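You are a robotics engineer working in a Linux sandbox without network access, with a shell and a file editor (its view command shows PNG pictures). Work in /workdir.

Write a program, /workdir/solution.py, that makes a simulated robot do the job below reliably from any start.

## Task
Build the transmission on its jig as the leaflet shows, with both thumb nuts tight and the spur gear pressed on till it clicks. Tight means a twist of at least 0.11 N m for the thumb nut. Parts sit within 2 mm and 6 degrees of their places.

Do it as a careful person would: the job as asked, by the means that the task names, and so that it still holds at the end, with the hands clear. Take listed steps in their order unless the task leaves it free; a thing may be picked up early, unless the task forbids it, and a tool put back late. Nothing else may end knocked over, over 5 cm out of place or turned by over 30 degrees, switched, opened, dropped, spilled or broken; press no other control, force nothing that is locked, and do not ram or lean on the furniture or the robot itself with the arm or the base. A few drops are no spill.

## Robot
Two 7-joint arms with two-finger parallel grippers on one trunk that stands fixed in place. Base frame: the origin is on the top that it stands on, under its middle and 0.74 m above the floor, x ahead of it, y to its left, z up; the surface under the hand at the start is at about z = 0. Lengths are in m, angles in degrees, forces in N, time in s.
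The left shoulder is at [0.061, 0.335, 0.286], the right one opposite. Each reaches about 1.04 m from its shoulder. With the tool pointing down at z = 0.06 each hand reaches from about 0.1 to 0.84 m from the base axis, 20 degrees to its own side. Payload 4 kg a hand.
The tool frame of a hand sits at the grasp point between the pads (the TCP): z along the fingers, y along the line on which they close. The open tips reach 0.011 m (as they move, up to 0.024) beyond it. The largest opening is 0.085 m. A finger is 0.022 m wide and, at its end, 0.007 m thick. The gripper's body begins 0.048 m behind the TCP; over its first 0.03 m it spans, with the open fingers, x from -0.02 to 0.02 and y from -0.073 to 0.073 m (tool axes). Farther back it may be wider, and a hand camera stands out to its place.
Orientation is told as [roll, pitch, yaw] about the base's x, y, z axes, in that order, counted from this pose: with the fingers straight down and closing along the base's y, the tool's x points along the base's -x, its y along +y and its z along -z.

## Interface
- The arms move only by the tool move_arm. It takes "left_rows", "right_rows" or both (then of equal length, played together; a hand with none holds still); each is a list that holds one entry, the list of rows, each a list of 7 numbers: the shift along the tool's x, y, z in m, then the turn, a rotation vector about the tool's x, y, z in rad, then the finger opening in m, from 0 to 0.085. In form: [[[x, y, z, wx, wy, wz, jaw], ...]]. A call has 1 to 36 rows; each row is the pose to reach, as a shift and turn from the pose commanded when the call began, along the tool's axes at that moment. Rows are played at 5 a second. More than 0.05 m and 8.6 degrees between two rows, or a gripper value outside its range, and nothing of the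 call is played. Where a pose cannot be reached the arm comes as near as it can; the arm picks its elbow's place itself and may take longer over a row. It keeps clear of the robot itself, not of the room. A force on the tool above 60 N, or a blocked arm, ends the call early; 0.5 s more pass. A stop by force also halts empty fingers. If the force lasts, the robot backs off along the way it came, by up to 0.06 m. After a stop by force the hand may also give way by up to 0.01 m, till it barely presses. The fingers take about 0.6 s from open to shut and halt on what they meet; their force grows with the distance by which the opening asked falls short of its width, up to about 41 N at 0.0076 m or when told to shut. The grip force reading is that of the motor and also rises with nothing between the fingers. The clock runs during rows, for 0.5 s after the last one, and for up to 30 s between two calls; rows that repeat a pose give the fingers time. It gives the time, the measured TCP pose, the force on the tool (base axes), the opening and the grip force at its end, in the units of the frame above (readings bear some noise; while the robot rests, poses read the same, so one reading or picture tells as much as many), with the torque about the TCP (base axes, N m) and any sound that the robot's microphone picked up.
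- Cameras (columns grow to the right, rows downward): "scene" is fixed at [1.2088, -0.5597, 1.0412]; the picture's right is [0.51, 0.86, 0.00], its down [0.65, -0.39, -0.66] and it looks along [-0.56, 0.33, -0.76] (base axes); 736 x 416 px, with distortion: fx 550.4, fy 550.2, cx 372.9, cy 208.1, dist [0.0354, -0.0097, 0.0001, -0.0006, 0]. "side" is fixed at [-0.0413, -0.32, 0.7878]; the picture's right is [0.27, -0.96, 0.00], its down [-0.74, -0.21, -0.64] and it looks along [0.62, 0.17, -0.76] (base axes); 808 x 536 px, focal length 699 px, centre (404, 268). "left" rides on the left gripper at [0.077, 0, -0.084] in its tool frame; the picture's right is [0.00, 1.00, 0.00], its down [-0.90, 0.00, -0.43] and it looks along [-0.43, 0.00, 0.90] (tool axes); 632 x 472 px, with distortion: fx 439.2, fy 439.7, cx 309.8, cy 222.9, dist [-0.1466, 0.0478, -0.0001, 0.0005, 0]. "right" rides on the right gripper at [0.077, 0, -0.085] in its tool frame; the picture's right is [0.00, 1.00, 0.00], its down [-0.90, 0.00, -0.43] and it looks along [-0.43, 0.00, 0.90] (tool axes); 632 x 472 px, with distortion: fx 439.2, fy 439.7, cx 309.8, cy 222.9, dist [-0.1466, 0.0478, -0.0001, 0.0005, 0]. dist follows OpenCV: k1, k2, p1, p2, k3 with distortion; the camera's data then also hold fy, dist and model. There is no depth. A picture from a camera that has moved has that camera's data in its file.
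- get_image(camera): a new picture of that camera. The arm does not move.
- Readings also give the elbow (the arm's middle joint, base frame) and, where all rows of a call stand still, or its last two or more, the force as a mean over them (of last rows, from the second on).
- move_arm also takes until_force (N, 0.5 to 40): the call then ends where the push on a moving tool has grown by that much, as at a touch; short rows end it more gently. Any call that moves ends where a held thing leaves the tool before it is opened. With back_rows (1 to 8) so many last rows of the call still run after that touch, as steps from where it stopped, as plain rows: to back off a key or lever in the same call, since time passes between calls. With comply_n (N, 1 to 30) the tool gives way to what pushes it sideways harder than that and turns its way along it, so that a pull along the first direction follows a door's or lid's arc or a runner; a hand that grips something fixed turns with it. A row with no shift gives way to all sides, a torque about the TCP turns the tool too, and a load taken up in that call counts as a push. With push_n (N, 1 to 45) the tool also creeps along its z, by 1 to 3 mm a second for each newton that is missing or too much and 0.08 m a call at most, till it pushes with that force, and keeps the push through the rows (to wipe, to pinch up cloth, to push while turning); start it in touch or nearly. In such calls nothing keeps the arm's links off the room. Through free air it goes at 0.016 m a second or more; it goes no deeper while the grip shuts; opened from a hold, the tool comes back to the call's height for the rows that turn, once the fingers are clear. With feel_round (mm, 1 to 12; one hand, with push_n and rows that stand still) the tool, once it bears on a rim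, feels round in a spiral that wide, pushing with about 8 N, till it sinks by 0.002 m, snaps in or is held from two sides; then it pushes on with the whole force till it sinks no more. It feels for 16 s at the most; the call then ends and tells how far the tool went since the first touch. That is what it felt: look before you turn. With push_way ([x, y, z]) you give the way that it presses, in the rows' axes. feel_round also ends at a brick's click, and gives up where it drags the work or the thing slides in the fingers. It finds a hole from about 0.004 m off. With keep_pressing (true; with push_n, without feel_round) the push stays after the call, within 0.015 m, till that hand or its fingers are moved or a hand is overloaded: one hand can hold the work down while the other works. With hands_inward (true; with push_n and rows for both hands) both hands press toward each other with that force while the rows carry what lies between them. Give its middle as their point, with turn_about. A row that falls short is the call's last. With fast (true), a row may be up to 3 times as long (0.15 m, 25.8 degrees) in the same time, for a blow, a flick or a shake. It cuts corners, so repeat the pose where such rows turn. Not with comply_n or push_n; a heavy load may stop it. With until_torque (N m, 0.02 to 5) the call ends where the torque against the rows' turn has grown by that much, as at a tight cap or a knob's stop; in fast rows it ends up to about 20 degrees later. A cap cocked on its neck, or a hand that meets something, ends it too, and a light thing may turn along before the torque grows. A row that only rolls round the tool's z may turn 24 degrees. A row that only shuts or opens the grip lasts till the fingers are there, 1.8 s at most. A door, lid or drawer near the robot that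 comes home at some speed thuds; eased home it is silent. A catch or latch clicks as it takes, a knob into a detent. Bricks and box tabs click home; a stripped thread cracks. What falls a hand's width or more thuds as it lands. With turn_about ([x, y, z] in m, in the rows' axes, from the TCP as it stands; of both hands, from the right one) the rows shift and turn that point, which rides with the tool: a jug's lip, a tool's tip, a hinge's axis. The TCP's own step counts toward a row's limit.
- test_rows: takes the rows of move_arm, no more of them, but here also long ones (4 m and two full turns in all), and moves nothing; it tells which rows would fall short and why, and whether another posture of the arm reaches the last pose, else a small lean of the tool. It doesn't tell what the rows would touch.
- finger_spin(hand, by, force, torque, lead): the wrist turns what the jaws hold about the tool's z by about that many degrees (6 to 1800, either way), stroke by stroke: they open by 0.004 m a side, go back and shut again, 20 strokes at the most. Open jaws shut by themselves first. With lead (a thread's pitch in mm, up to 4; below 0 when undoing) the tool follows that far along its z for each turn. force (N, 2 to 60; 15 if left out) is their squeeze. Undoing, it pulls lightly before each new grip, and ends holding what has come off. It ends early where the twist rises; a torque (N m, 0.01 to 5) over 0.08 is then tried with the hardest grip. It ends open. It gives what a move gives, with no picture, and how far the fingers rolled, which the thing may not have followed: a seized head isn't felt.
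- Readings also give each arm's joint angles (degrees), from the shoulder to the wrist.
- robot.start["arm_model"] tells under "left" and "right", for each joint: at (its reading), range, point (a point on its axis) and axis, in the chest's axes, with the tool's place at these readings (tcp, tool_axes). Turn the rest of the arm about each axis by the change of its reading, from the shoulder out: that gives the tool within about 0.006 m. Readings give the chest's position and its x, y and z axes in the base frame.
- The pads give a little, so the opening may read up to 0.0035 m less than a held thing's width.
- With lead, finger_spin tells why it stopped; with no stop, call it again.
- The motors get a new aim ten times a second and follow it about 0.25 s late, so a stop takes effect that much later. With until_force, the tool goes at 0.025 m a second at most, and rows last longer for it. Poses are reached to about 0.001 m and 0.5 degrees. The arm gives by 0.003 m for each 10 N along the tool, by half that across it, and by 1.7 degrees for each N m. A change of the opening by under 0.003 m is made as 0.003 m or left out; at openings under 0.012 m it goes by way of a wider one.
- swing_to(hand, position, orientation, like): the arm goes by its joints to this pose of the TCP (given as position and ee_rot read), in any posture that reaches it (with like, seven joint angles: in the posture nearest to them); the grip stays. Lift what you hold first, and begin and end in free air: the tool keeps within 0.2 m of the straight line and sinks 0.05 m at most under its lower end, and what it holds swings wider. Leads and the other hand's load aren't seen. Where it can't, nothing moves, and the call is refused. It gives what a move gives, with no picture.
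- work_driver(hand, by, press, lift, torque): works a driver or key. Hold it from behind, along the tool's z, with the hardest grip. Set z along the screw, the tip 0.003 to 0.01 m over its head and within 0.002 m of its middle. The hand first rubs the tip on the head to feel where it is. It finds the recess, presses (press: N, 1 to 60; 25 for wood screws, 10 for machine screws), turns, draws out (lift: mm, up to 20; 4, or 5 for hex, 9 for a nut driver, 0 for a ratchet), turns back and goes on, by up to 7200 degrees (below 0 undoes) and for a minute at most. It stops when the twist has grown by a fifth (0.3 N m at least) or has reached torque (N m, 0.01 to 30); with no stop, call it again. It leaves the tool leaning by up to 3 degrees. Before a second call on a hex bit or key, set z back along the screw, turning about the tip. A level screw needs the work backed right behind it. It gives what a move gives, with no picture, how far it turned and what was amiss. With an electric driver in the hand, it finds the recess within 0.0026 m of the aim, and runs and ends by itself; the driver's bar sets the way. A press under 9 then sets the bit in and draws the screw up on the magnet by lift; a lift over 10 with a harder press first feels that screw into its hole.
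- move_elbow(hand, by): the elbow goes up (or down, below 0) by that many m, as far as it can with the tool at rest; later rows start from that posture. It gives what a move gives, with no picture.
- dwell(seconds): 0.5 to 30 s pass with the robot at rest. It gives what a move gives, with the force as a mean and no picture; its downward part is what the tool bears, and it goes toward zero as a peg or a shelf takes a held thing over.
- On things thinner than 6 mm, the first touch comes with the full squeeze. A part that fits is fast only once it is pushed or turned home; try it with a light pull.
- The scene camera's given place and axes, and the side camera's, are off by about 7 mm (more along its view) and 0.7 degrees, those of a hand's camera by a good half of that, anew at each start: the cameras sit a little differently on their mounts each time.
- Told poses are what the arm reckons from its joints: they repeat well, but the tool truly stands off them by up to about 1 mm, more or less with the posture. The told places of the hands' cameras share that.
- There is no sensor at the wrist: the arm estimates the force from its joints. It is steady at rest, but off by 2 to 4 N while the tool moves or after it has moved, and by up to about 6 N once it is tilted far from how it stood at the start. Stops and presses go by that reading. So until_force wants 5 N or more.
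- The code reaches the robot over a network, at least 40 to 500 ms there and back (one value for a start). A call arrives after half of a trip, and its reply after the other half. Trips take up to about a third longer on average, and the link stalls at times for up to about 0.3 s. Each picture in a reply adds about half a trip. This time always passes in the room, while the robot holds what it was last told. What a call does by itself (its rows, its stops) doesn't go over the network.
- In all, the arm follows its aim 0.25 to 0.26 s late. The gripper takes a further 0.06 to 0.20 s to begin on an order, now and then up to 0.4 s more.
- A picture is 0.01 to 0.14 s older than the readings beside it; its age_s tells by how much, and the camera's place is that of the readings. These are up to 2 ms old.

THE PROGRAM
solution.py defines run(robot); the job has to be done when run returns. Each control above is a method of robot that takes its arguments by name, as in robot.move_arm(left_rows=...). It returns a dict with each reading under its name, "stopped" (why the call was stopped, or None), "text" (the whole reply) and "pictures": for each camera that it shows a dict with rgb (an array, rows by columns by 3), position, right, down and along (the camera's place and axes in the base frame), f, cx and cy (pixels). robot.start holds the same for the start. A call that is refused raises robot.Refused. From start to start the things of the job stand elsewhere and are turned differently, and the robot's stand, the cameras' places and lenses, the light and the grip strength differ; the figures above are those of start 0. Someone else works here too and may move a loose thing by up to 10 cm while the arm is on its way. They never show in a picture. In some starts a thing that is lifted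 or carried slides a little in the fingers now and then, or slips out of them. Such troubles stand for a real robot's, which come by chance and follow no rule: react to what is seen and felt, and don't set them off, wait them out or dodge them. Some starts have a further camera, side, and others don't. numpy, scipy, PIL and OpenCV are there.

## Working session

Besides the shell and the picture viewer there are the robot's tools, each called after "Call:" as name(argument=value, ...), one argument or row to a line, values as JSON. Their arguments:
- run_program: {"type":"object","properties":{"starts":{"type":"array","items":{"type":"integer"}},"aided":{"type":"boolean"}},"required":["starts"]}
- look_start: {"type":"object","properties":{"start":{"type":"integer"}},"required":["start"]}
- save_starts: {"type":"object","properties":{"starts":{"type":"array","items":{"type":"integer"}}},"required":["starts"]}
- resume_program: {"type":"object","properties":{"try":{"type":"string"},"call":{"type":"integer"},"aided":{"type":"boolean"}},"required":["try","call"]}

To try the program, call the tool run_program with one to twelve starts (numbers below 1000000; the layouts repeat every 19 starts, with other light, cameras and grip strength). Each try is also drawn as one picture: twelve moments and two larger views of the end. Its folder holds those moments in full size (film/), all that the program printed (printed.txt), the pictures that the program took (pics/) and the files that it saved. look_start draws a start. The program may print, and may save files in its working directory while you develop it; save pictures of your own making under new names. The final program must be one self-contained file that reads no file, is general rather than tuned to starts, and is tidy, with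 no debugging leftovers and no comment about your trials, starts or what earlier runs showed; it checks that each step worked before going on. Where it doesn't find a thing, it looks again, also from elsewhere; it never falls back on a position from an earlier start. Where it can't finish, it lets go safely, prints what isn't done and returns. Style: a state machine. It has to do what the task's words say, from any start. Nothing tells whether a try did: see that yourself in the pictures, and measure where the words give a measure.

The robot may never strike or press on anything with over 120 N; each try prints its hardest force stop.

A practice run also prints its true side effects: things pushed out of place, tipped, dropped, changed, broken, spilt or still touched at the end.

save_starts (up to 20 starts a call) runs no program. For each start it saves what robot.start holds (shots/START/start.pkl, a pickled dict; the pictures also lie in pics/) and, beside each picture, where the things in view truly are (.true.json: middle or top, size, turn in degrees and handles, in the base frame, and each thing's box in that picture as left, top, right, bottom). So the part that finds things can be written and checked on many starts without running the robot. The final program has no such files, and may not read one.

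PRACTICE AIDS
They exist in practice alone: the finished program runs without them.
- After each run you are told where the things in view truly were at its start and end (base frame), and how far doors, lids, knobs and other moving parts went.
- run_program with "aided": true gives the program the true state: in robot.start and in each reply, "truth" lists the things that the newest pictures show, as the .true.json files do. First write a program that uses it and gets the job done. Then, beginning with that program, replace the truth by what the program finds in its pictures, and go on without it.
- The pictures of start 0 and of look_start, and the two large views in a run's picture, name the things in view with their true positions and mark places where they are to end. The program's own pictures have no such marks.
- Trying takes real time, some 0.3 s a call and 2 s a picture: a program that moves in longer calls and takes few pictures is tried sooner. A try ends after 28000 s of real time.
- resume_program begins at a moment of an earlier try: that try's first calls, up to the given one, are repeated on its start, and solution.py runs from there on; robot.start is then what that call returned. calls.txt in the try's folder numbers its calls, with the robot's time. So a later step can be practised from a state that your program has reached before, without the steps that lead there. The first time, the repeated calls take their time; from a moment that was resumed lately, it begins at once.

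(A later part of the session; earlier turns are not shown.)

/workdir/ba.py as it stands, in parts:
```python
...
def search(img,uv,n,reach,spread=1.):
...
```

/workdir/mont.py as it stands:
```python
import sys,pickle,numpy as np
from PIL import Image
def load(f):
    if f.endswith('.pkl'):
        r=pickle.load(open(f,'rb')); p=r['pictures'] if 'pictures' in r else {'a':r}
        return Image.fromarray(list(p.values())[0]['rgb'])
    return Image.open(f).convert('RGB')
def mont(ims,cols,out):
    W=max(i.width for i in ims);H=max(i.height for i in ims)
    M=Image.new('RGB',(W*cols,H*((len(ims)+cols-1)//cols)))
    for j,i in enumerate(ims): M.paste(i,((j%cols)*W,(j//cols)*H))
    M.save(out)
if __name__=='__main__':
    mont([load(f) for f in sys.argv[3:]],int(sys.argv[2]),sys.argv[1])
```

Call:
run_program(
  starts=[1,2,3,4,5,6,7,9,10,11,12,13],
  aided=true,
)

```text
start 1: the program ran to its end; ended at 55 s after 39 calls; force stops 0; side effects: none; picture: runs/011_start1/film.png
truly, at the start (base frame, m): differential gear middle [0.437, -0.116, 0.029], turned -24.0 degrees; idler gear middle [0.369, -0.206, 0.02], turned -132.0 degrees; top shaft middle [0.447, 0.038, 0.03], turned -103.0 degrees; large ball bearing middle [0.732, -0.114, 0.004], turned -68.0 degrees; large ball bearing middle [0.393, 0.065, 0.004], turned 151.0 degrees; gear cover middle [0.527, -0.237, 0.01], turned -29.0 degrees; thumb nut middle [0.615, 0.025, 0.007], turned -145.0 degrees; thumb nut middle [0.514, 0.03, 0.007], turned 144.0 degrees; spur gear middle [0.821, -0.161, 0.008], turned -8.0 degrees; leaflet middle [0.451, 0.217, 0.133], turned 5.0 degrees; gear block middle [0.35, -0.025, 0.011], turned 0.0 degrees
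truly, at the end (base frame, m): differential gear middle [0.437, -0.116, 0.029], turned -24.0 degrees; idler gear middle [0.369, -0.206, 0.02], turned -132.0 degrees; top shaft middle [0.447, 0.038, 0.03], turned -103.0 degrees; large ball bearing middle [0.732, -0.114, 0.004], turned -68.0 degrees; large ball bearing middle [0.393, 0.065, 0.004], turned 151.0 degrees; gear cover middle [0.527, -0.237, 0.01], turned -29.0 degrees; thumb nut middle [0.615, 0.025, 0.007], turned -145.0 degrees; thumb nut middle [0.514, 0.03, 0.007], turned 144.0 degrees; spur gear middle [0.821, -0.161, 0.008], turned -8.0 degrees; leaflet middle [0.451, 0.217, 0.133], turned 5.0 degrees
left None [-1.960e+01  3.000e-01 -2.680e+01  7.630e+01  1.000e-01  1.034e+02
  1.480e+02]
54.4 [  2.9  58.3 -23.8  56.6  26.5  49.3 106.4] [648.   0.  47. 120.]

start 2: the program ran to its end; ended at 67 s after 39 calls; force stops 0; side effects: none; picture: runs/011_start2/film.png
truly, at the start (base frame, m): differential gear middle [0.337, -0.13, 0.029], turned 31.0 degrees; idler gear middle [0.438, -0.184, 0.02], turned -161.0 degrees; top shaft middle [0.242, -0.079, 0.03], turned -154.0 degrees; large ball bearing middle [0.501, 0.038, 0.004], turned 102.0 degrees; large ball bearing middle [0.554, 0.083, 0.004], turned -79.0 degrees; gear cover middle [0.772, -0.148, 0.01], turned -41.0 degrees; thumb nut middle [0.582, -0.197, 0.007], turned 18.0 degrees; thumb nut middle [0.651, -0.057, 0.007], turned 130.0 degrees; spur gear middle [0.856, 0.092, 0.008], turned -45.0 degrees; leaflet middle [0.573, 0.232, 0.133], turned -1.0 degrees; gear block middle [0.35, -0.025, 0.011], turned 0.0 degrees
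truly, at the end (base frame, m): differential gear middle [0.337, -0.13, 0.029], turned 31.0 degrees; idler gear middle [0.438, -0.184, 0.02], turned -161.0 degrees; top shaft middle [0.242, -0.079, 0.03], turned -154.0 degrees; large ball bearing middle [0.501, 0.038, 0.004], turned 102.0 degrees; large ball bearing middle [0.554, 0.083, 0.004], turned -79.0 degrees; gear cover middle [0.772, -0.148, 0.01], turned -41.0 degrees; thumb nut middle [0.582, -0.197, 0.007], turned 18.0 degrees; thumb nut middle [0.651, -0.057, 0.007], turned 130.0 degrees; spur gear middle [0.856, 0.092, 0.008], turned -45.0 degrees; leaflet middle [0.573, 0.232, 0.133], turned -1.0 degrees; masking tape middle [0.99, 0.3, 0.013], turned 0.0 degrees; marker pen middle [1.08, 0.33, 0.009], turned 70.0 degrees
left None [ -1.8  -0.3  -8.8  76.8  -0.2 103.4 147.9]
66.3 [ 17.5  73.  -44.6  35.4  51.4  52.1 137.7] [701.   0.  47. 155.]

start 3: the program ran to its end; ended at 65 s after 39 calls; force stops 0; side effects: none; picture: runs/011_start3/film.png
truly, at the start (base frame, m): differential gear middle [0.306, -0.108, 0.029], turned -79.0 degrees; idler gear middle [0.47, -0.18, 0.02], turned -110.0 degrees; top shaft middle [0.705, -0.053, 0.03], turned -78.0 degrees; large ball bearing middle [0.402, 0.124, 0.004], turned -30.0 degrees; large ball bearing middle [0.553, 0.047, 0.004], turned 72.0 degrees; gear cover middle [0.671, -0.247, 0.01], turned -55.0 degrees; thumb nut middle [0.617, -0.144, 0.007], turned -142.0 degrees; thumb nut middle [0.72, -0.081, 0.007], turned 92.0 degrees; spur gear middle [0.889, -0.079, 0.008], turned -157.0 degrees; gear block middle [0.4, -0.025, 0.011], turned 0.0 degrees; leaflet middle [0.668, 0.187, 0.133], turned -2.0 degrees
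truly, at the end (base frame, m): differential gear middle [0.306, -0.108, 0.029], turned -79.0 degrees; idler gear middle [0.47, -0.18, 0.02], turned -110.0 degrees; top shaft middle [0.705, -0.053, 0.03], turned -78.0 degrees; large ball bearing middle [0.402, 0.124, 0.004], turned -30.0 degrees; large ball bearing middle [0.553, 0.047, 0.004], turned 72.0 degrees; gear cover middle [0.671, -0.247, 0.01], turned -55.0 degrees; thumb nut middle [0.617, -0.144, 0.007], turned -142.0 degrees; thumb nut middle [0.72, -0.081, 0.007], turned 92.0 degrees; spur gear middle [0.889, -0.079, 0.008], turned -157.0 degrees; leaflet middle [0.668, 0.187, 0.133], turned -2.0 degrees
left None [-4.900e+00 -1.000e-01 -1.210e+01  7.670e+01  0.000e+00  1.034e+02
  1.478e+02]
64.1 [  5.1  65.3 -33.6  50.6  42.7  42.7  99.5] [665.   0.  38. 120.]

start 4: the program ran to its end; ended at 56 s after 37 calls; force stops 0; side effects: none; picture: runs/011_start4/film.png
truly, at the start (base frame, m): differential gear middle [0.358, 0.019, 0.025], turned 108.0 degrees; idler gear middle [0.624, 0.047, 0.02], turned 15.0 degrees; top shaft middle [0.442, -0.128, 0.03], turned -6.0 degrees; large ball bearing middle [0.264, -0.216, 0.004], turned -25.0 degrees; large ball bearing middle [0.325, -0.19, 0.004], turned 77.0 degrees; gear cover middle [0.701, -0.058, 0.01], turned 87.0 degrees; thumb nut middle [0.568, 0.031, 0.007], turned 66.0 degrees; thumb nut middle [0.608, -0.19, 0.007], turned -129.0 degrees; spur gear middle [0.813, 0.133, 0.008], turned 3.0 degrees; leaflet middle [0.496, 0.231, 0.133], turned -2.0 degrees; gear block middle [0.296, -0.052, 0.011], turned 2.0 degrees
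truly, at the end (base frame, m): differential gear middle [0.358, 0.019, 0.025], turned 108.0 degrees; idler gear middle [0.624, 0.047, 0.02], turned 15.0 degrees; top shaft middle [0.442, -0.128, 0.03], turned -6.0 degrees; large ball bearing middle [0.264, -0.216, 0.004], turned -25.0 degrees; large ball bearing middle [0.325, -0.19, 0.004], turned 77.0 degrees; gear cover middle [0.701, -0.058, 0.01], turned 87.0 degrees; thumb nut middle [0.568, 0.031, 0.007], turned 66.0 degrees; thumb nut middle [0.608, -0.19, 0.007], turned -129.0 degrees; spur gear middle [0.813, 0.133, 0.008], turned 3.0 degrees; leaflet middle [0.496, 0.231, 0.133], turned -2.0 degrees; masking tape middle [0.99, 0.3, 0.013], turned 0.0 degrees; marker pen middle [1.08, 0.33, 0.009], turned 70.0 degrees
left None [-6.700e+00 -2.000e-01 -1.380e+01  7.670e+01 -1.000e-01  1.033e+02
  1.477e+02]
none {'name': 'large ball bearing', 'centre': [0.264, -0.216, 0.004], 'size': [0.028, 0.028, 0.008], 'yaw': -25.0, 'tilt': 0, 'foot_top_z': [0.0, 0.008]}
55.6 [ 19.4  69.7 -41.9  43.4  50.3  48.2 134.4] [684.   0.  42. 155.]

start 5: the program ran to its end; ended at 67 s after 39 calls; force stops 0; side effects: none; picture: runs/011_start5/film.png
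truly, at the start (base frame, m): differential gear middle [0.173, -0.061, 0.029], turned 76.0 degrees; idler gear middle [0.243, 0.047, 0.02], turned -56.0 degrees; top shaft middle [0.712, 0.03, 0.03], turned -175.0 degrees; large ball bearing middle [0.613, 0.029, 0.004], turned 96.0 degrees; large ball bearing middle [0.589, -0.17, 0.004], turned 29.0 degrees; gear cover middle [0.792, -0.06, 0.01], turned -176.0 degrees; thumb nut middle [0.68, -0.16, 0.007], turned -160.0 degrees; thumb nut middle [0.679, -0.041, 0.007], turned 12.0 degrees; spur gear middle [0.862, 0.044, 0.008], turned 66.0 degrees; leaflet middle [0.533, 0.217, 0.133], turned -5.0 degrees; gear block middle [0.35, -0.025, 0.011], turned 0.0 degrees
truly, at the end (base frame, m): differential gear middle [0.173, -0.061, 0.029], turned 76.0 degrees; idler gear middle [0.243, 0.047, 0.02], turned -56.0 degrees; top shaft middle [0.712, 0.03, 0.03], turned -175.0 degrees; large ball bearing middle [0.613, 0.029, 0.004], turned 96.0 degrees; large ball bearing middle [0.589, -0.17, 0.004], turned 29.0 degrees; gear cover middle [0.792, -0.06, 0.01], turned -176.0 degrees; thumb nut middle [0.68, -0.16, 0.007], turned -160.0 degrees; thumb nut middle [0.679, -0.041, 0.007], turned 12.0 degrees; spur gear middle [0.862, 0.044, 0.008], turned 66.0 degrees; leaflet middle [0.533, 0.217, 0.133], turned -5.0 degrees; masking tape middle [0.99, 0.3, 0.013], turned 0.0 degrees; marker pen middle [1.08, 0.33, 0.009], turned 70.0 degrees
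left None [ 2.100e+00 -6.000e-01 -5.000e+00  7.710e+01 -1.000e-01  1.033e+02
  1.479e+02]
66.4 [ 12.3  70.8 -45.7  42.5  54.4  50.1 133.8] [686.   0.  43. 155.]

start 6: the program ran to its end; ended at 55 s after 39 calls; force stops 0; side effects: none; picture: runs/011_start6/film.png
truly, at the start (base frame, m): differential gear middle [0.222, -0.018, 0.025], turned 88.0 degrees; idler gear middle [0.417, -0.298, 0.02], turned -49.0 degrees; top shaft middle [0.709, 0.007, 0.03], turned -19.0 degrees; large ball bearing middle [0.299, -0.209, 0.004], turned 111.0 degrees; large ball bearing middle [0.66, -0.05, 0.004], turned 179.0 degrees; gear cover middle [0.746, -0.196, 0.01], turned -13.0 degrees; thumb nut middle [0.444, -0.267, 0.007], turned 116.0 degrees; thumb nut middle [0.563, 0.059, 0.007], turned -124.0 degrees; spur gear middle [0.854, 0.015, 0.008], turned 109.0 degrees; leaflet middle [0.564, 0.236, 0.133], turned 13.0 degrees; gear block middle [0.318, 0.031, 0.011], turned -4.0 degrees
truly, at the end (base frame, m): differential gear middle [0.222, -0.018, 0.025], turned 88.0 degrees; idler gear middle [0.417, -0.298, 0.02], turned -49.0 degrees; top shaft middle [0.709, 0.007, 0.03], turned -19.0 degrees; large ball bearing middle [0.299, -0.209, 0.004], turned 111.0 degrees; large ball bearing middle [0.66, -0.05, 0.004], turned 179.0 degrees; gear cover middle [0.746, -0.196, 0.01], turned -13.0 degrees; thumb nut middle [0.444, -0.267, 0.007], turned 116.0 degrees; thumb nut middle [0.563, 0.059, 0.007], turned -124.0 degrees; spur gear middle [0.854, 0.015, 0.008], turned 109.0 degrees; leaflet middle [0.564, 0.236, 0.133], turned 13.0 degrees; masking tape middle [0.99, 0.3, 0.013], turned 0.0 degrees; marker pen middle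 [1.08, 0.33, 0.009], turned 70.0 degrees
left None [-1.440e+01 -1.000e-01 -2.130e+01  7.650e+01 -1.000e-01  1.032e+02
  1.481e+02]
54.5 [  6.7  69.9 -52.   50.7  63.6  49.3 126.7] [664.   0.  37. 155.]

start 7: the program ran to its end; ended at 53 s after 40 calls; force stops 0; side effects: none; picture: runs/011_start7/film.png
truly, at the start (base frame, m): differential gear middle [0.307, -0.197, 0.029], turned 105.0 degrees; idler gear middle [0.379, -0.138, 0.02], turned -45.0 degrees; top shaft middle [0.303, -0.108, 0.03], turned 2.0 degrees; large ball bearing middle [0.628, -0.18, 0.004], turned -125.0 degrees; large ball bearing middle [0.685, -0.054, 0.004], turned -60.0 degrees; gear cover middle [0.762, -0.224, 0.01], turned -10.0 degrees; thumb nut middle [0.467, 0.017, 0.007], turned -97.0 degrees; thumb nut middle [0.4, -0.111, 0.007], turned -163.0 degrees; spur gear middle [0.501, -0.208, 0.008], turned 23.0 degrees; gear block middle [0.35, -0.025, 0.011], turned 0.0 degrees; leaflet middle [0.59, 0.192, 0.133], turned -2.0 degrees
truly, at the end (base frame, m): differential gear middle [0.307, -0.197, 0.029], turned 105.0 degrees; idler gear middle [0.379, -0.138, 0.02], turned -45.0 degrees; top shaft middle [0.303, -0.108, 0.03], turned 2.0 degrees; large ball bearing middle [0.628, -0.18, 0.004], turned -125.0 degrees; large ball bearing middle [0.685, -0.054, 0.004], turned -60.0 degrees; gear cover middle [0.762, -0.224, 0.01], turned -10.0 degrees; thumb nut middle [0.467, 0.017, 0.007], turned -97.0 degrees; thumb nut middle [0.4, -0.111, 0.007], turned -163.0 degrees; spur gear middle [0.501, -0.208, 0.008], turned 23.0 degrees; leaflet middle [0.59, 0.192, 0.133], turned -2.0 degrees
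left None [  3.1  -0.5  -3.6  77.   -0.4 103.4 148.3]
53.1 [  0.8  56.5 -19.3  55.1  18.5  61.2 110.8] [653.   0.  60. 120.]

start 9: the program ran to its end; ended at 60 s after 39 calls; force stops 0; side effects: none; picture: runs/011_start9/film.png
truly, at the start (base frame, m): differential gear middle [0.4, -0.271, 0.029], turned 0.0 degrees; idler gear middle [0.263, -0.157, 0.02], turned -99.0 degrees; top shaft middle [0.516, -0.168, 0.03], turned 109.0 degrees; large ball bearing middle [0.578, -0.189, 0.004], turned -34.0 degrees; large ball bearing middle [0.293, 0.091, 0.004], turned -16.0 degrees; gear cover middle [0.695, -0.178, 0.01], turned 152.0 degrees; thumb nut middle [0.589, 0.0, 0.007], turned 156.0 degrees; thumb nut middle [0.485, -0.151, 0.007], turned 32.0 degrees; spur gear middle [0.869, -0.047, 0.008], turned -180.0 degrees; leaflet middle [0.646, 0.183, 0.133], turned 3.0 degrees; gear block middle [0.35, -0.025, 0.011], turned 0.0 degrees
truly, at the end (base frame, m): differential gear middle [0.4, -0.271, 0.029], turned 0.0 degrees; idler gear middle [0.263, -0.157, 0.02], turned -99.0 degrees; top shaft middle [0.516, -0.168, 0.03], turned 109.0 degrees; large ball bearing middle [0.578, -0.189, 0.004], turned -34.0 degrees; large ball bearing middle [0.293, 0.091, 0.004], turned -16.0 degrees; gear cover middle [0.695, -0.178, 0.01], turned 152.0 degrees; thumb nut middle [0.589, 0.0, 0.007], turned 156.0 degrees; thumb nut middle [0.485, -0.151, 0.007], turned 32.0 degrees; spur gear middle [0.869, -0.047, 0.008], turned -180.0 degrees; leaflet middle [0.646, 0.183, 0.133], turned 3.0 degrees; masking tape middle [0.99, 0.3, 0.013], turned 0.0 degrees
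left None [ -3.8   0.  -10.8  76.6  -0.2 103.6 148. ]
59.7 [  6.5  64.  -33.6  53.9  43.2  41.1  98.1] [656.   1.  36. 121.]

start 10: the program ran to its end; ended at 72 s after 40 calls; force stops 0; side effects: none; picture: runs/011_start10/film.png
truly, at the start (base frame, m): differential gear middle [0.496, -0.213, 0.029], turned 36.0 degrees; idler gear middle [0.485, 0.039, 0.02], turned 27.0 degrees; top shaft middle [0.519, -0.139, 0.03], turned -24.0 degrees; large ball bearing middle [0.216, -0.007, 0.004], turned -176.0 degrees; large ball bearing middle [0.348, -0.132, 0.004], turned -77.0 degrees; gear cover middle [0.892, -0.103, 0.01], turned -34.0 degrees; thumb nut middle [0.674, 0.068, 0.007], turned -108.0 degrees; thumb nut middle [0.741, 0.068, 0.007], turned -22.0 degrees; spur gear middle [0.718, -0.071, 0.008], turned -47.0 degrees; leaflet middle [0.59, 0.234, 0.133], turned 0.0 degrees; gear block middle [0.35, -0.025, 0.011], turned 0.0 degrees
truly, at the end (base frame, m): differential gear middle [0.496, -0.213, 0.029], turned 36.0 degrees; idler gear middle [0.485, 0.039, 0.02], turned 27.0 degrees; top shaft middle [0.519, -0.139, 0.03], turned -24.0 degrees; large ball bearing middle [0.216, -0.007, 0.004], turned -176.0 degrees; large ball bearing middle [0.348, -0.132, 0.004], turned -77.0 degrees; gear cover middle [0.892, -0.103, 0.01], turned -34.0 degrees; thumb nut middle [0.674, 0.068, 0.007], turned -108.0 degrees; thumb nut middle [0.741, 0.068, 0.007], turned -22.0 degrees; spur gear middle [0.718, -0.071, 0.008], turned -47.0 degrees; leaflet middle [0.59, 0.234, 0.133], turned 0.0 degrees
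left None [-1.160e+01  1.000e-01 -1.870e+01  7.650e+01 -1.000e-01  1.034e+02
  1.480e+02]
71.3 [  7.9  62.3 -20.   51.7  26.4  39.3 106.4] [663.   1.  38. 119.]

start 11: the program ran to its end; ended at 54 s after 37 calls; force stops 0; side effects: none; picture: runs/011_start11/film.png
truly, at the start (base frame, m): differential gear middle [0.205, -0.218, 0.029], turned -97.0 degrees; idler gear middle [0.323, -0.172, 0.02], turned -68.0 degrees; top shaft middle [0.487, 0.059, 0.03], turned 60.0 degrees; large ball bearing middle [0.306, -0.114, 0.004], turned 61.0 degrees; large ball bearing middle [0.404, -0.192, 0.004], turned 71.0 degrees; gear cover middle [0.682, -0.025, 0.01], turned 31.0 degrees; thumb nut middle [0.404, -0.117, 0.007], turned -22.0 degrees; thumb nut middle [0.799, 0.002, 0.007], turned -128.0 degrees; spur gear middle [0.531, -0.199, 0.008], turned 50.0 degrees; leaflet middle [0.518, 0.198, 0.133], turned 3.0 degrees; gear block middle [0.3, -0.025, 0.011], turned 0.0 degrees
truly, at the end (base frame, m): differential gear middle [0.205, -0.218, 0.029], turned -97.0 degrees; idler gear middle [0.323, -0.172, 0.02], turned -68.0 degrees; top shaft middle [0.487, 0.059, 0.03], turned 60.0 degrees; large ball bearing middle [0.306, -0.114, 0.004], turned 61.0 degrees; large ball bearing middle [0.404, -0.192, 0.004], turned 71.0 degrees; gear cover middle [0.682, -0.025, 0.01], turned 31.0 degrees; thumb nut middle [0.404, -0.117, 0.007], turned -22.0 degrees; thumb nut middle [0.799, 0.002, 0.007], turned -128.0 degrees; spur gear middle [0.531, -0.199, 0.008], turned 50.0 degrees; leaflet middle [0.518, 0.198, 0.133], turned 3.0 degrees; masking tape middle [0.94, 0.3, 0.013], turned 0.0 degrees; marker pen middle [1.03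, 0.33, 0.009], turned 70.0 degrees
left None [  4.3  -0.5  -2.8  77.1  -0.2 103.4 148. ]
none {'name': 'differential gear', 'centre': [0.205, -0.218, 0.029], 'size': [0.051, 0.051, 0.058], 'yaw': -97.0, 'tilt': 0, 'foot_top_z': [0.0, 0.058]}
53.7 [  9.2  69.  -52.3  45.1  55.9  62.5 133.5] [679.   0.  53. 155.]

start 12: the program ran to its end; ended at 64 s after 39 calls; force stops 0; side effects: none; picture: runs/011_start12/film.png
truly, at the start (base frame, m): differential gear middle [0.239, -0.093, 0.029], turned 6.0 degrees; idler gear middle [0.361, -0.098, 0.02], turned -75.0 degrees; top shaft middle [0.32, 0.047, 0.03], turned -55.0 degrees; large ball bearing middle [0.549, -0.179, 0.004], turned 173.0 degrees; large ball bearing middle [0.553, 0.047, 0.004], turned 97.0 degrees; gear cover middle [0.705, -0.162, 0.01], turned -89.0 degrees; thumb nut middle [0.409, 0.075, 0.007], turned 92.0 degrees; thumb nut middle [0.782, 0.041, 0.007], turned -102.0 degrees; spur gear middle [0.705, 0.02, 0.008], turned -151.0 degrees; leaflet middle [0.471, 0.217, 0.133], turned 6.0 degrees; gear block middle [0.365, -0.003, 0.011], turned -7.0 degrees
truly, at the end (base frame, m): differential gear middle [0.239, -0.093, 0.029], turned 6.0 degrees; idler gear middle [0.361, -0.098, 0.02], turned -75.0 degrees; top shaft middle [0.32, 0.047, 0.03], turned -55.0 degrees; large ball bearing middle [0.549, -0.179, 0.004], turned 173.0 degrees; large ball bearing middle [0.553, 0.047, 0.004], turned 97.0 degrees; gear cover middle [0.705, -0.162, 0.01], turned -89.0 degrees; thumb nut middle [0.409, 0.075, 0.007], turned 92.0 degrees; thumb nut middle [0.782, 0.041, 0.007], turned -102.0 degrees; spur gear middle [0.705, 0.02, 0.008], turned -151.0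 degrees; leaflet middle [0.471, 0.217, 0.133], turned 6.0 degrees; masking tape middle [0.99, 0.3, 0.013], turned 0.0 degrees; gear block middle [0.365, -0.003, 0.011], turned -7.0 degrees
left None [-1.670e+01  1.000e-01 -2.380e+01  7.640e+01 -1.000e-01  1.034e+02
  1.480e+02]
63.4 [ 14.1  67.4 -44.6  44.1  47.6  60.5 136.4] [682.   0.  54. 155.]

start 13: the program ran to its end; ended at 57 s after 39 calls; force stops 0; side effects: none; picture: runs/011_start13/film.png
truly, at the start (base frame, m): differential gear middle [0.38, -0.116, 0.029], turned 85.0 degrees; idler gear middle [0.481, -0.193, 0.02], turned -40.0 degrees; top shaft middle [0.623, 0.017, 0.03], turned -154.0 degrees; large ball bearing middle [0.487, 0.003, 0.004], turned 137.0 degrees; large ball bearing middle [0.453, -0.115, 0.004], turned 33.0 degrees; gear cover middle [0.779, -0.12, 0.01], turned -116.0 degrees; thumb nut middle [0.657, -0.185, 0.007], turned -1.0 degrees; thumb nut middle [0.394, 0.087, 0.007], turned 18.0 degrees; spur gear middle [0.706, 0.01, 0.008], turned 85.0 degrees; leaflet middle [0.673, 0.203, 0.133], turned 9.0 degrees; gear block middle [0.35, -0.025, 0.011], turned 0.0 degrees
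truly, at the end (base frame, m): differential gear middle [0.38, -0.116, 0.029], turned 85.0 degrees; idler gear middle [0.481, -0.193, 0.02], turned -40.0 degrees; top shaft middle [0.623, 0.017, 0.03], turned -154.0 degrees; large ball bearing middle [0.487, 0.003, 0.004], turned 137.0 degrees; large ball bearing middle [0.453, -0.115, 0.004], turned 33.0 degrees; gear cover middle [0.779, -0.12, 0.01], turned -116.0 degrees; thumb nut middle [0.657, -0.185, 0.007], turned -1.0 degrees; thumb nut middle [0.394, 0.087, 0.007], turned 18.0 degrees; spur gear middle [0.706, 0.01, 0.008], turned 85.0 degrees; leaflet middle [0.673, 0.203, 0.133], turned 9.0 degrees; gear block middle [0.35, -0.025, 0.011], turned 0.0 degrees
left None [-20.7   0.2 -28.   76.4   0.2 103.3 147.8]
56.3 [  5.8  66.  -38.1  39.7  37.   71.9 106.8] [691.   0.  68. 120.]
```

```bash
cd /workdir; python3 - <<'E'
import pickle
from PIL import Image
from mont import mont
log,T=pickle.load(open('runs/010_start14/log.pkl','rb'))
mont([Image.fromarray(l['pic']['rgb']) for l in log[:9]],3,'v/a.png')
E
```

```text
(no output)
```

View /workdir/v/a.png

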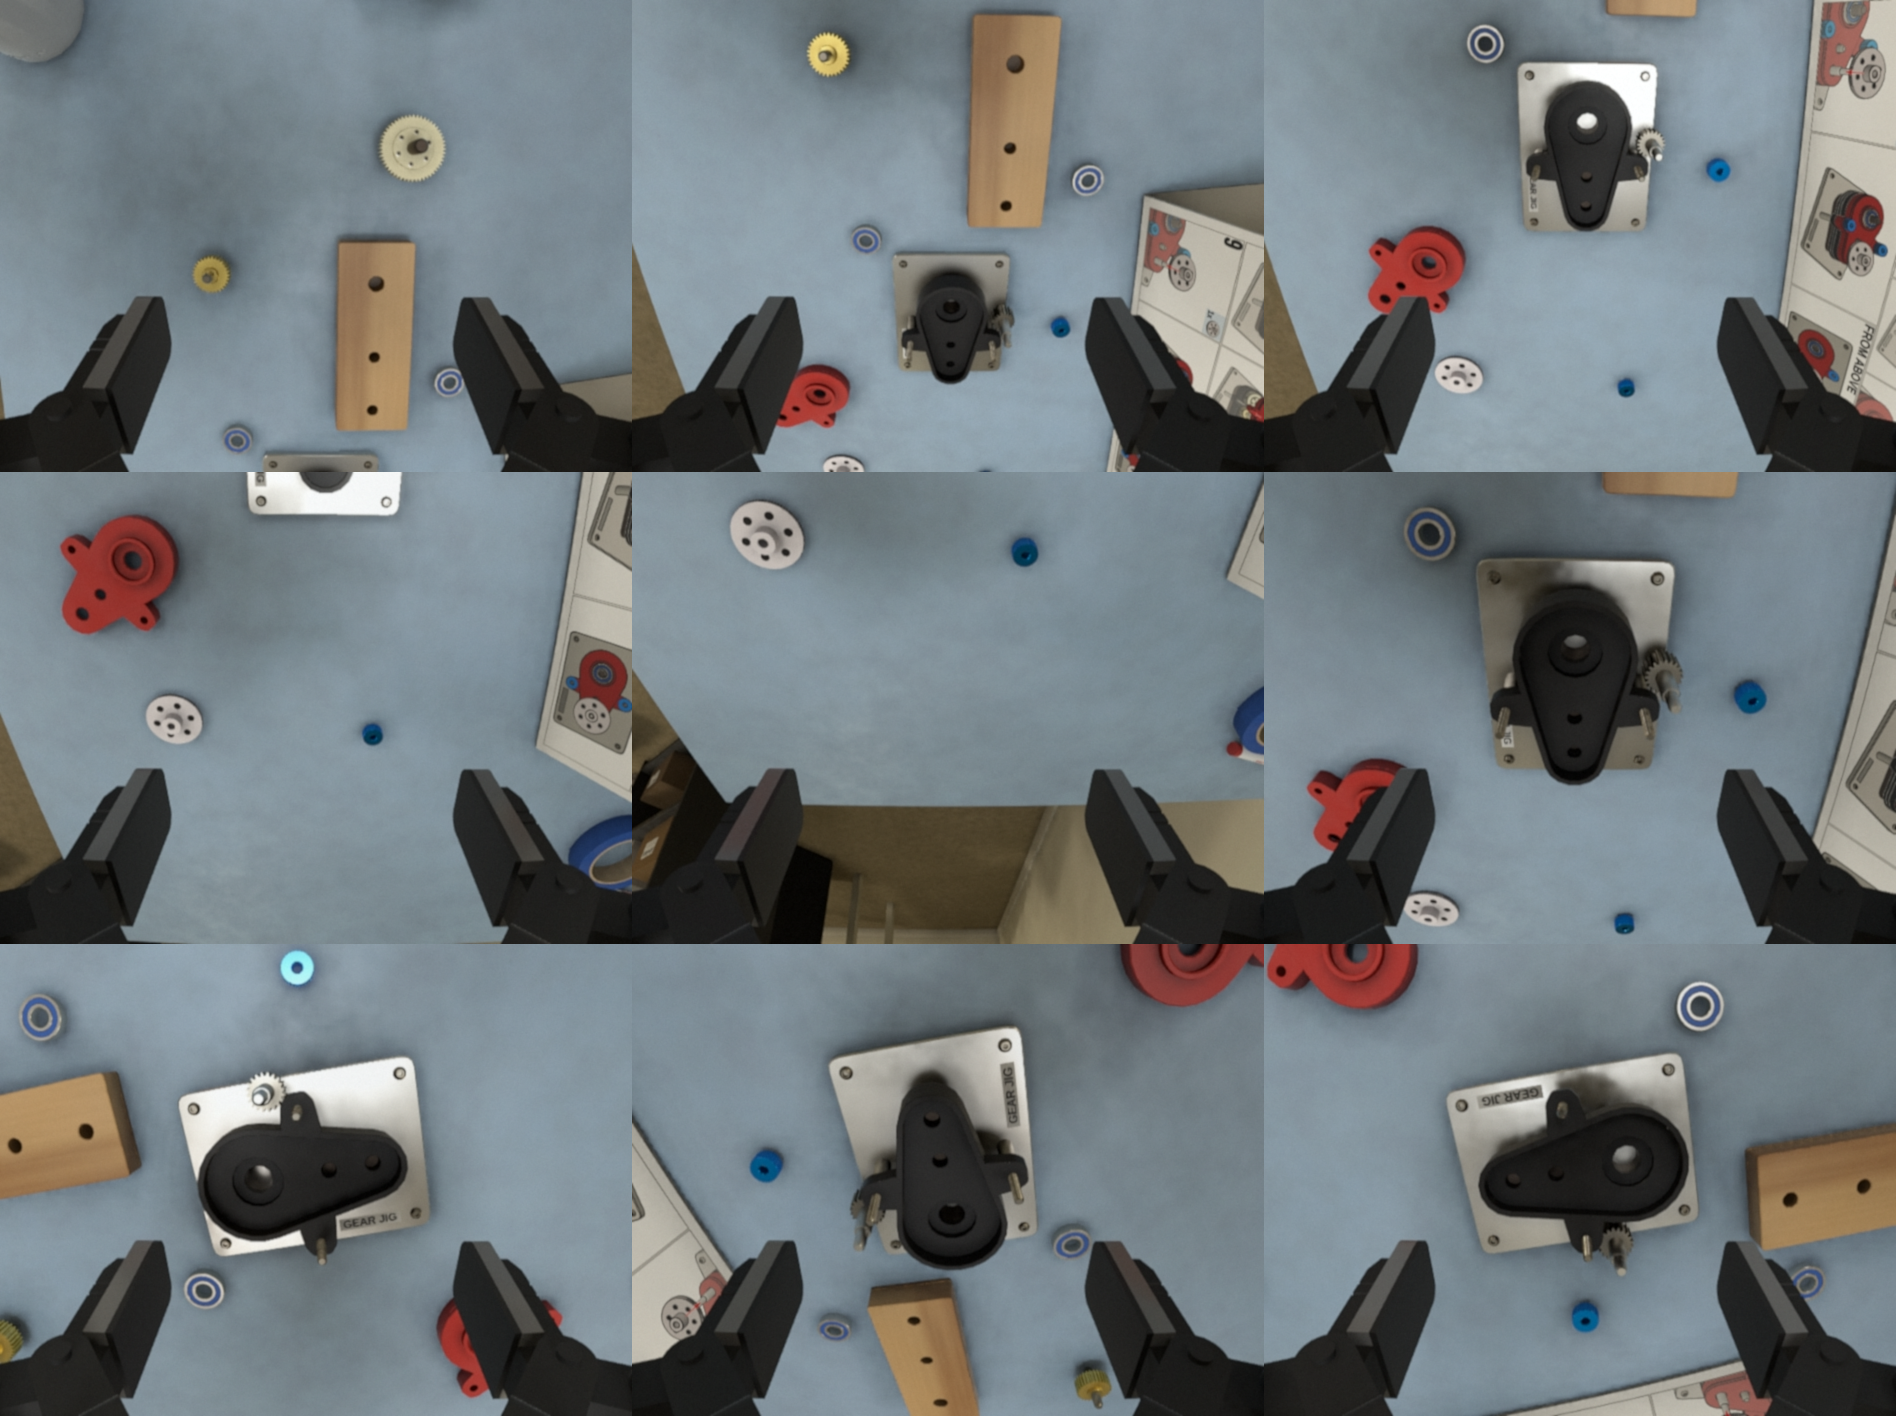

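Call:
run_program(
  starts=[16,17,18],
  aided=true,
)

```text
start 16: the program ran to its end; ended at 50 s after 39 calls; force stops 0; side effects: none; picture: runs/012_start16/film.png
truly, at the start (base frame, m): differential gear middle [0.409, -0.2, 0.029], turned 177.0 degrees; idler gear middle [0.281, -0.089, 0.02], turned 154.0 degrees; top shaft middle [0.545, -0.186, 0.03], turned 126.0 degrees; large ball bearing middle [0.508, 0.047, 0.004], turned 44.0 degrees; large ball bearing middle [0.412, -0.099, 0.004], turned -154.0 degrees; gear cover middle [0.719, -0.094, 0.01], turned -15.0 degrees; thumb nut middle [0.433, 0.052, 0.007], turned 2.0 degrees; thumb nut middle [0.56, 0.049, 0.007], turned -20.0 degrees; spur gear middle [0.906, -0.03, 0.008], turned -155.0 degrees; leaflet middle [0.565, 0.203, 0.133], turned 4.0 degrees; gear block middle [0.35, -0.025, 0.011], turned 0.0 degrees
truly, at the end (base frame, m): differential gear middle [0.409, -0.2, 0.029], turned 177.0 degrees; idler gear middle [0.281, -0.089, 0.02], turned 154.0 degrees; top shaft middle [0.545, -0.186, 0.03], turned 126.0 degrees; large ball bearing middle [0.508, 0.047, 0.004], turned 44.0 degrees; large ball bearing middle [0.412, -0.099, 0.004], turned -154.0 degrees; gear cover middle [0.719, -0.094, 0.01], turned -15.0 degrees; thumb nut middle [0.433, 0.052, 0.007], turned 2.0 degrees; thumb nut middle [0.56, 0.049, 0.007], turned -20.0 degrees; spur gear middle [0.906, -0.03, 0.008], turned -155.0 degrees; leaflet middle [0.565, 0.203, 0.133], turned 4.0 degrees; masking tape middle [0.99, 0.3, 0.013], turned 0.0 degrees
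left None [-25.    0.2 -31.9  76.4   0.  103.1 148.1]
49.8 [  7.4  73.9 -51.3  37.1  59.   53.3 100.3] [697.   0.  45. 120.]

start 17: the program ran to its end; ended at 55 s after 40 calls; force stops 0; side effects: none; picture: runs/012_start17/film.png
truly, at the start (base frame, m): differential gear middle [0.213, 0.018, 0.029], turned -25.0 degrees; idler gear middle [0.519, -0.15, 0.015], turned 163.0 degrees; top shaft middle [0.432, -0.167, 0.03], turned 153.0 degrees; large ball bearing middle [0.408, -0.107, 0.004], turned -42.0 degrees; large ball bearing middle [0.403, -0.216, 0.004], turned -101.0 degrees; gear cover middle [0.75, -0.096, 0.01], turned -130.0 degrees; thumb nut middle [0.523, -0.181, 0.007], turned -2.0 degrees; thumb nut middle [0.758, 0.046, 0.007], turned -70.0 degrees; spur gear middle [0.664, 0.061, 0.008], turned -22.0 degrees; leaflet middle [0.463, 0.227, 0.133], turned -4.0 degrees; gear block middle [0.35, -0.025, 0.011], turned 0.0 degrees
truly, at the end (base frame, m): differential gear middle [0.213, 0.018, 0.029], turned -25.0 degrees; idler gear middle [0.519, -0.15, 0.015], turned 163.0 degrees; top shaft middle [0.432, -0.167, 0.03], turned 153.0 degrees; large ball bearing middle [0.408, -0.107, 0.004], turned -42.0 degrees; large ball bearing middle [0.403, -0.216, 0.004], turned -101.0 degrees; gear cover middle [0.75, -0.096, 0.01], turned -130.0 degrees; thumb nut middle [0.523, -0.181, 0.007], turned -2.0 degrees; thumb nut middle [0.758, 0.046, 0.007], turned -70.0 degrees; spur gear middle [0.664, 0.061, 0.008], turned -22.0 degrees; leaflet middle [0.463, 0.227, 0.133], turned -4.0 degrees; masking tape middle [0.99, 0.3, 0.013], turned 0.0 degrees; gear block middle [0.35, -0.025, 0.011], turned 0.0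 degrees
left None [-13.7  -0.2 -20.6  76.8  -0.2 103.1 148.1]
55.0 [ 17.9  61.3 -28.6  51.6  31.4  53.  139.9] [663.   0.  50. 155.]

start 18: the program ran to its end; ended at 60 s after 39 calls; force stops 0; side effects: none; picture: runs/012_start18/film.png
truly, at the start (base frame, m): differential gear middle [0.396, -0.2, 0.029], turned -115.0 degrees; idler gear middle [0.509, 0.019, 0.02], turned 3.0 degrees; top shaft middle [0.574, 0.033, 0.03], turned -30.0 degrees; large ball bearing middle [0.223, 0.024, 0.004], turned -62.0 degrees; large ball bearing middle [0.324, -0.123, 0.004], turned -132.0 degrees; gear cover middle [0.713, -0.037, 0.01], turned 14.0 degrees; thumb nut middle [0.883, -0.056, 0.007], turned 111.0 degrees; thumb nut middle [0.609, -0.261, 0.007], turned 81.0 degrees; spur gear middle [0.754, -0.174, 0.008], turned 154.0 degrees; leaflet middle [0.57, 0.202, 0.133], turned -12.0 degrees; gear block middle [0.35, -0.025, 0.011], turned 0.0 degrees
truly, at the end (base frame, m): differential gear middle [0.396, -0.2, 0.029], turned -115.0 degrees; idler gear middle [0.509, 0.019, 0.02], turned 3.0 degrees; top shaft middle [0.574, 0.033, 0.03], turned -30.0 degrees; large ball bearing middle [0.223, 0.024, 0.004], turned -62.0 degrees; large ball bearing middle [0.324, -0.123, 0.004], turned -132.0 degrees; gear cover middle [0.713, -0.037, 0.01], turned 14.0 degrees; thumb nut middle [0.883, -0.056, 0.007], turned 111.0 degrees; thumb nut middle [0.609, -0.261, 0.007], turned 81.0 degrees; spur gear middle [0.754, -0.174, 0.008], turned 154.0 degrees; leaflet middle [0.57, 0.202, 0.133], turned -12.0 degrees; masking tape middle [0.99, 0.3, 0.013], turned 0.0 degrees
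left None [-4.800e+00 -1.000e-01 -1.210e+01  7.680e+01  1.000e-01  1.032e+02
  1.479e+02]
59.2 [  5.1  67.  -39.8  49.5  49.4  45.4  97. ] [668.   0.  39. 120.]
```

```bash
cd /workdir; cat > dev/data.py <<'E'
import pickle,glob,numpy as np,re
from PIL import Image
def logs():
    out={}
    for f in sorted(glob.glob('/workdir/runs/01[012]_start*/log.pkl')):
        out[int(re.search(r'start(\d+)',f).group(1))]=f
    return dict(sorted(out.items()))
def load(s): return pickle.load(open(logs()[s],'rb'))
def mont(ims,cols,out):
    ims=[Image.fromarray(i) if isinstance(i,np.ndarray) else i for i in ims]
    W=max(i.width for i in ims);H=max(i.height for i in ims)
    M=Image.new('RGB',(W*cols,H*((len(ims)+cols-1)//cols)))
    for j,i in enumerate(ims): M.paste(i,((j%cols)*W,(j//cols)*H))
    M.save(out)
E
PYTHONPATH=dev python3 - <<'E'
from data import *
import cv2
mont([cv2.resize(load(s)[0][2]['pic']['rgb'],None,fx=.55,fy=.55,interpolation=cv2.INTER_AREA) for s in logs()],5,'v/a.png')
E
```

```text
Traceback (most recent call last):
  File "<stdin>", line 2, in <module>
ModuleNotFoundError: No module named 'cv2'
```

View /workdir/v/a.png

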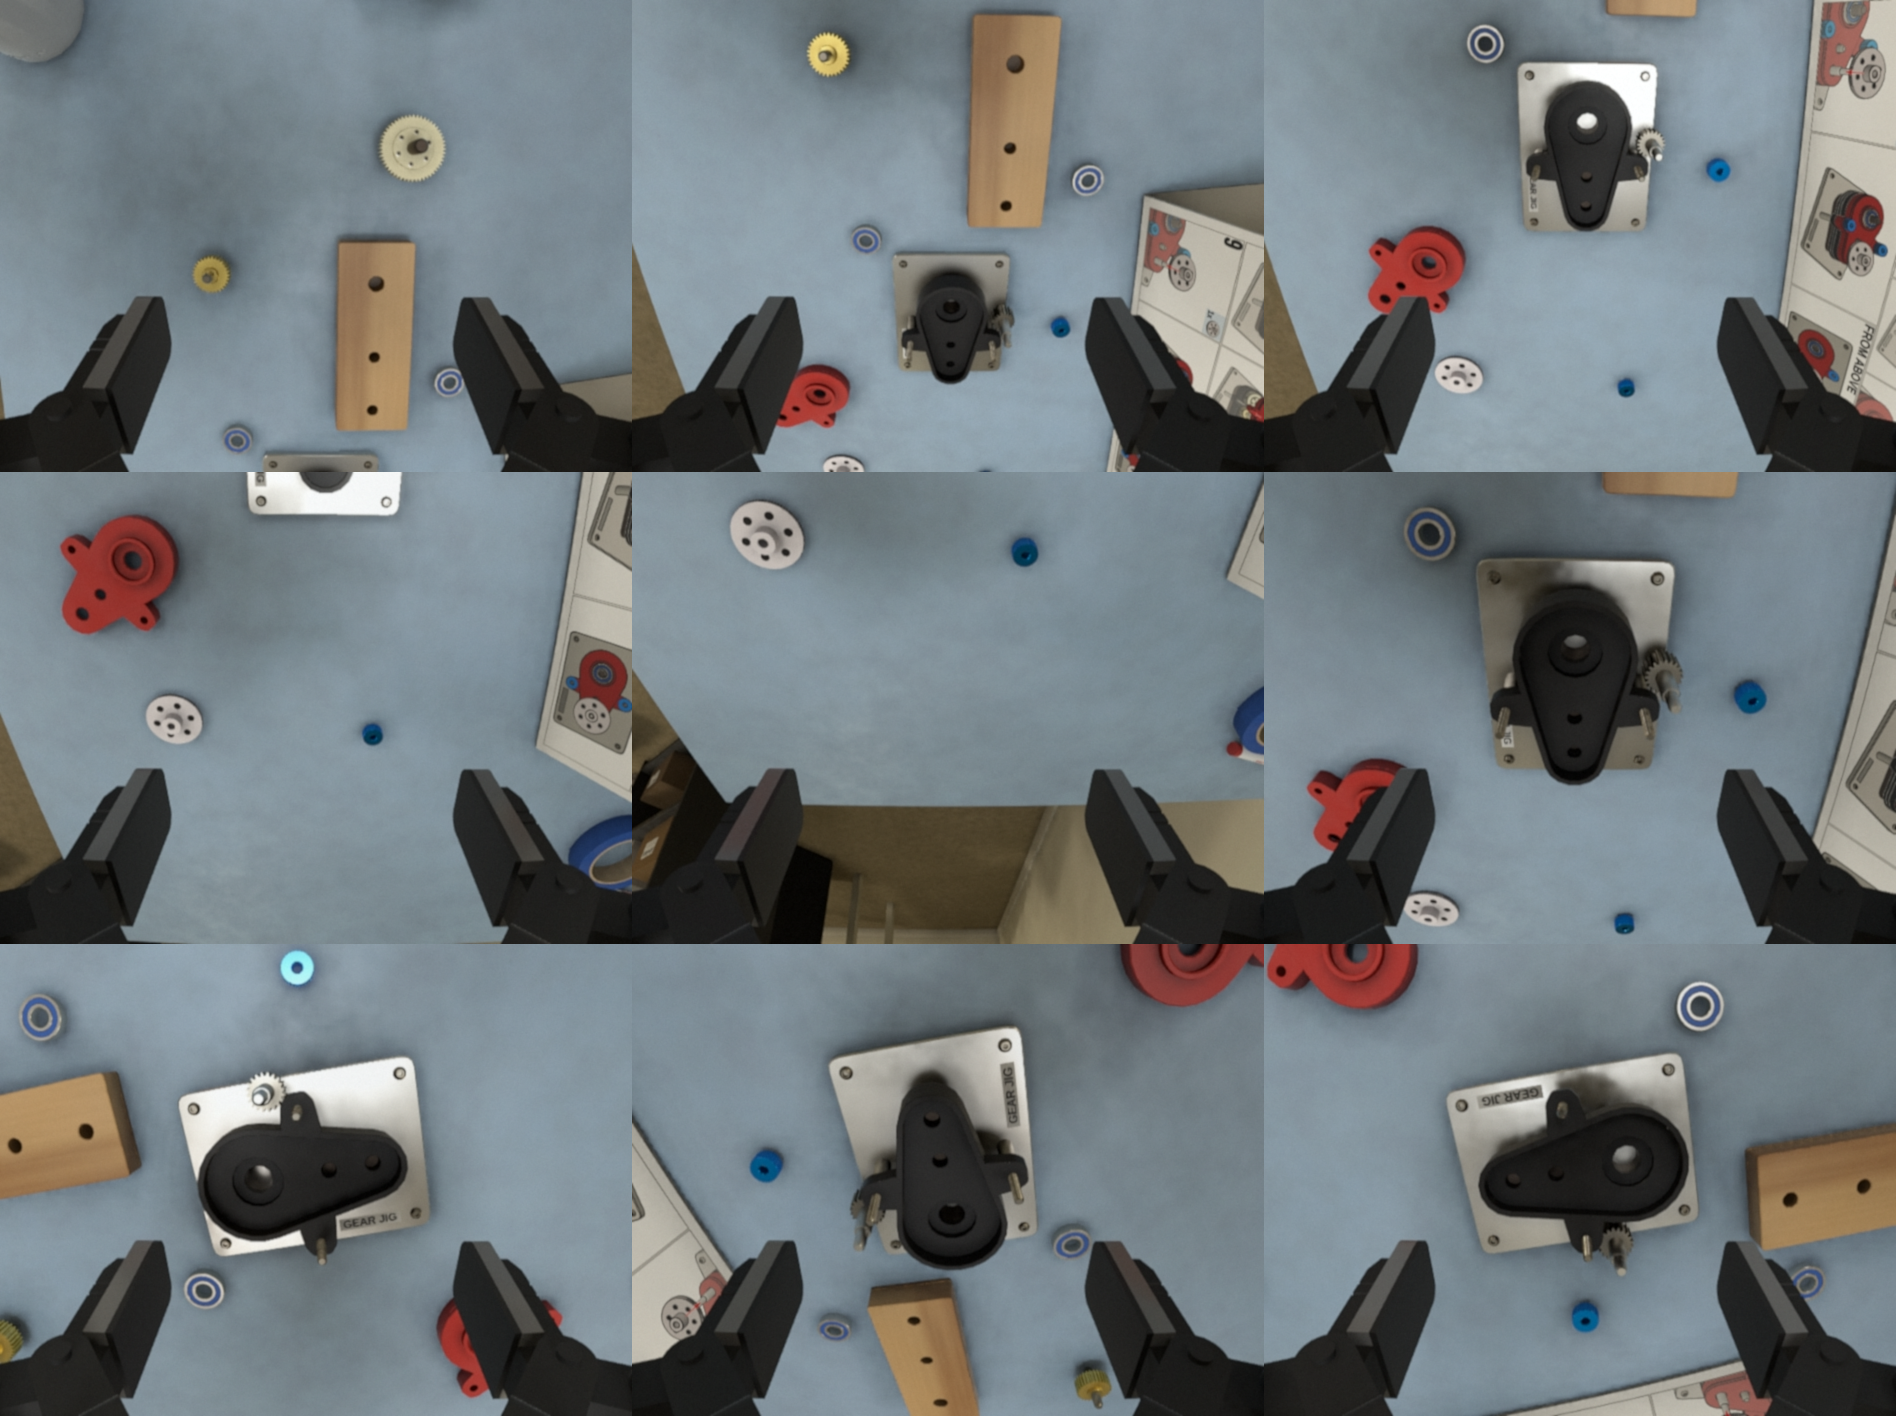

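```bash
cd /workdir; mv dev/data.py data.py; python3 - <<'E'
from data import *
import cv2
mont([cv2.resize(load(s)[0][2]['pic']['rgb'],None,fx=.5,fy=.5,interpolation=cv2.INTER_AREA) for s in logs()],5,'v/a.png')
E
```

```text
(no output)
```

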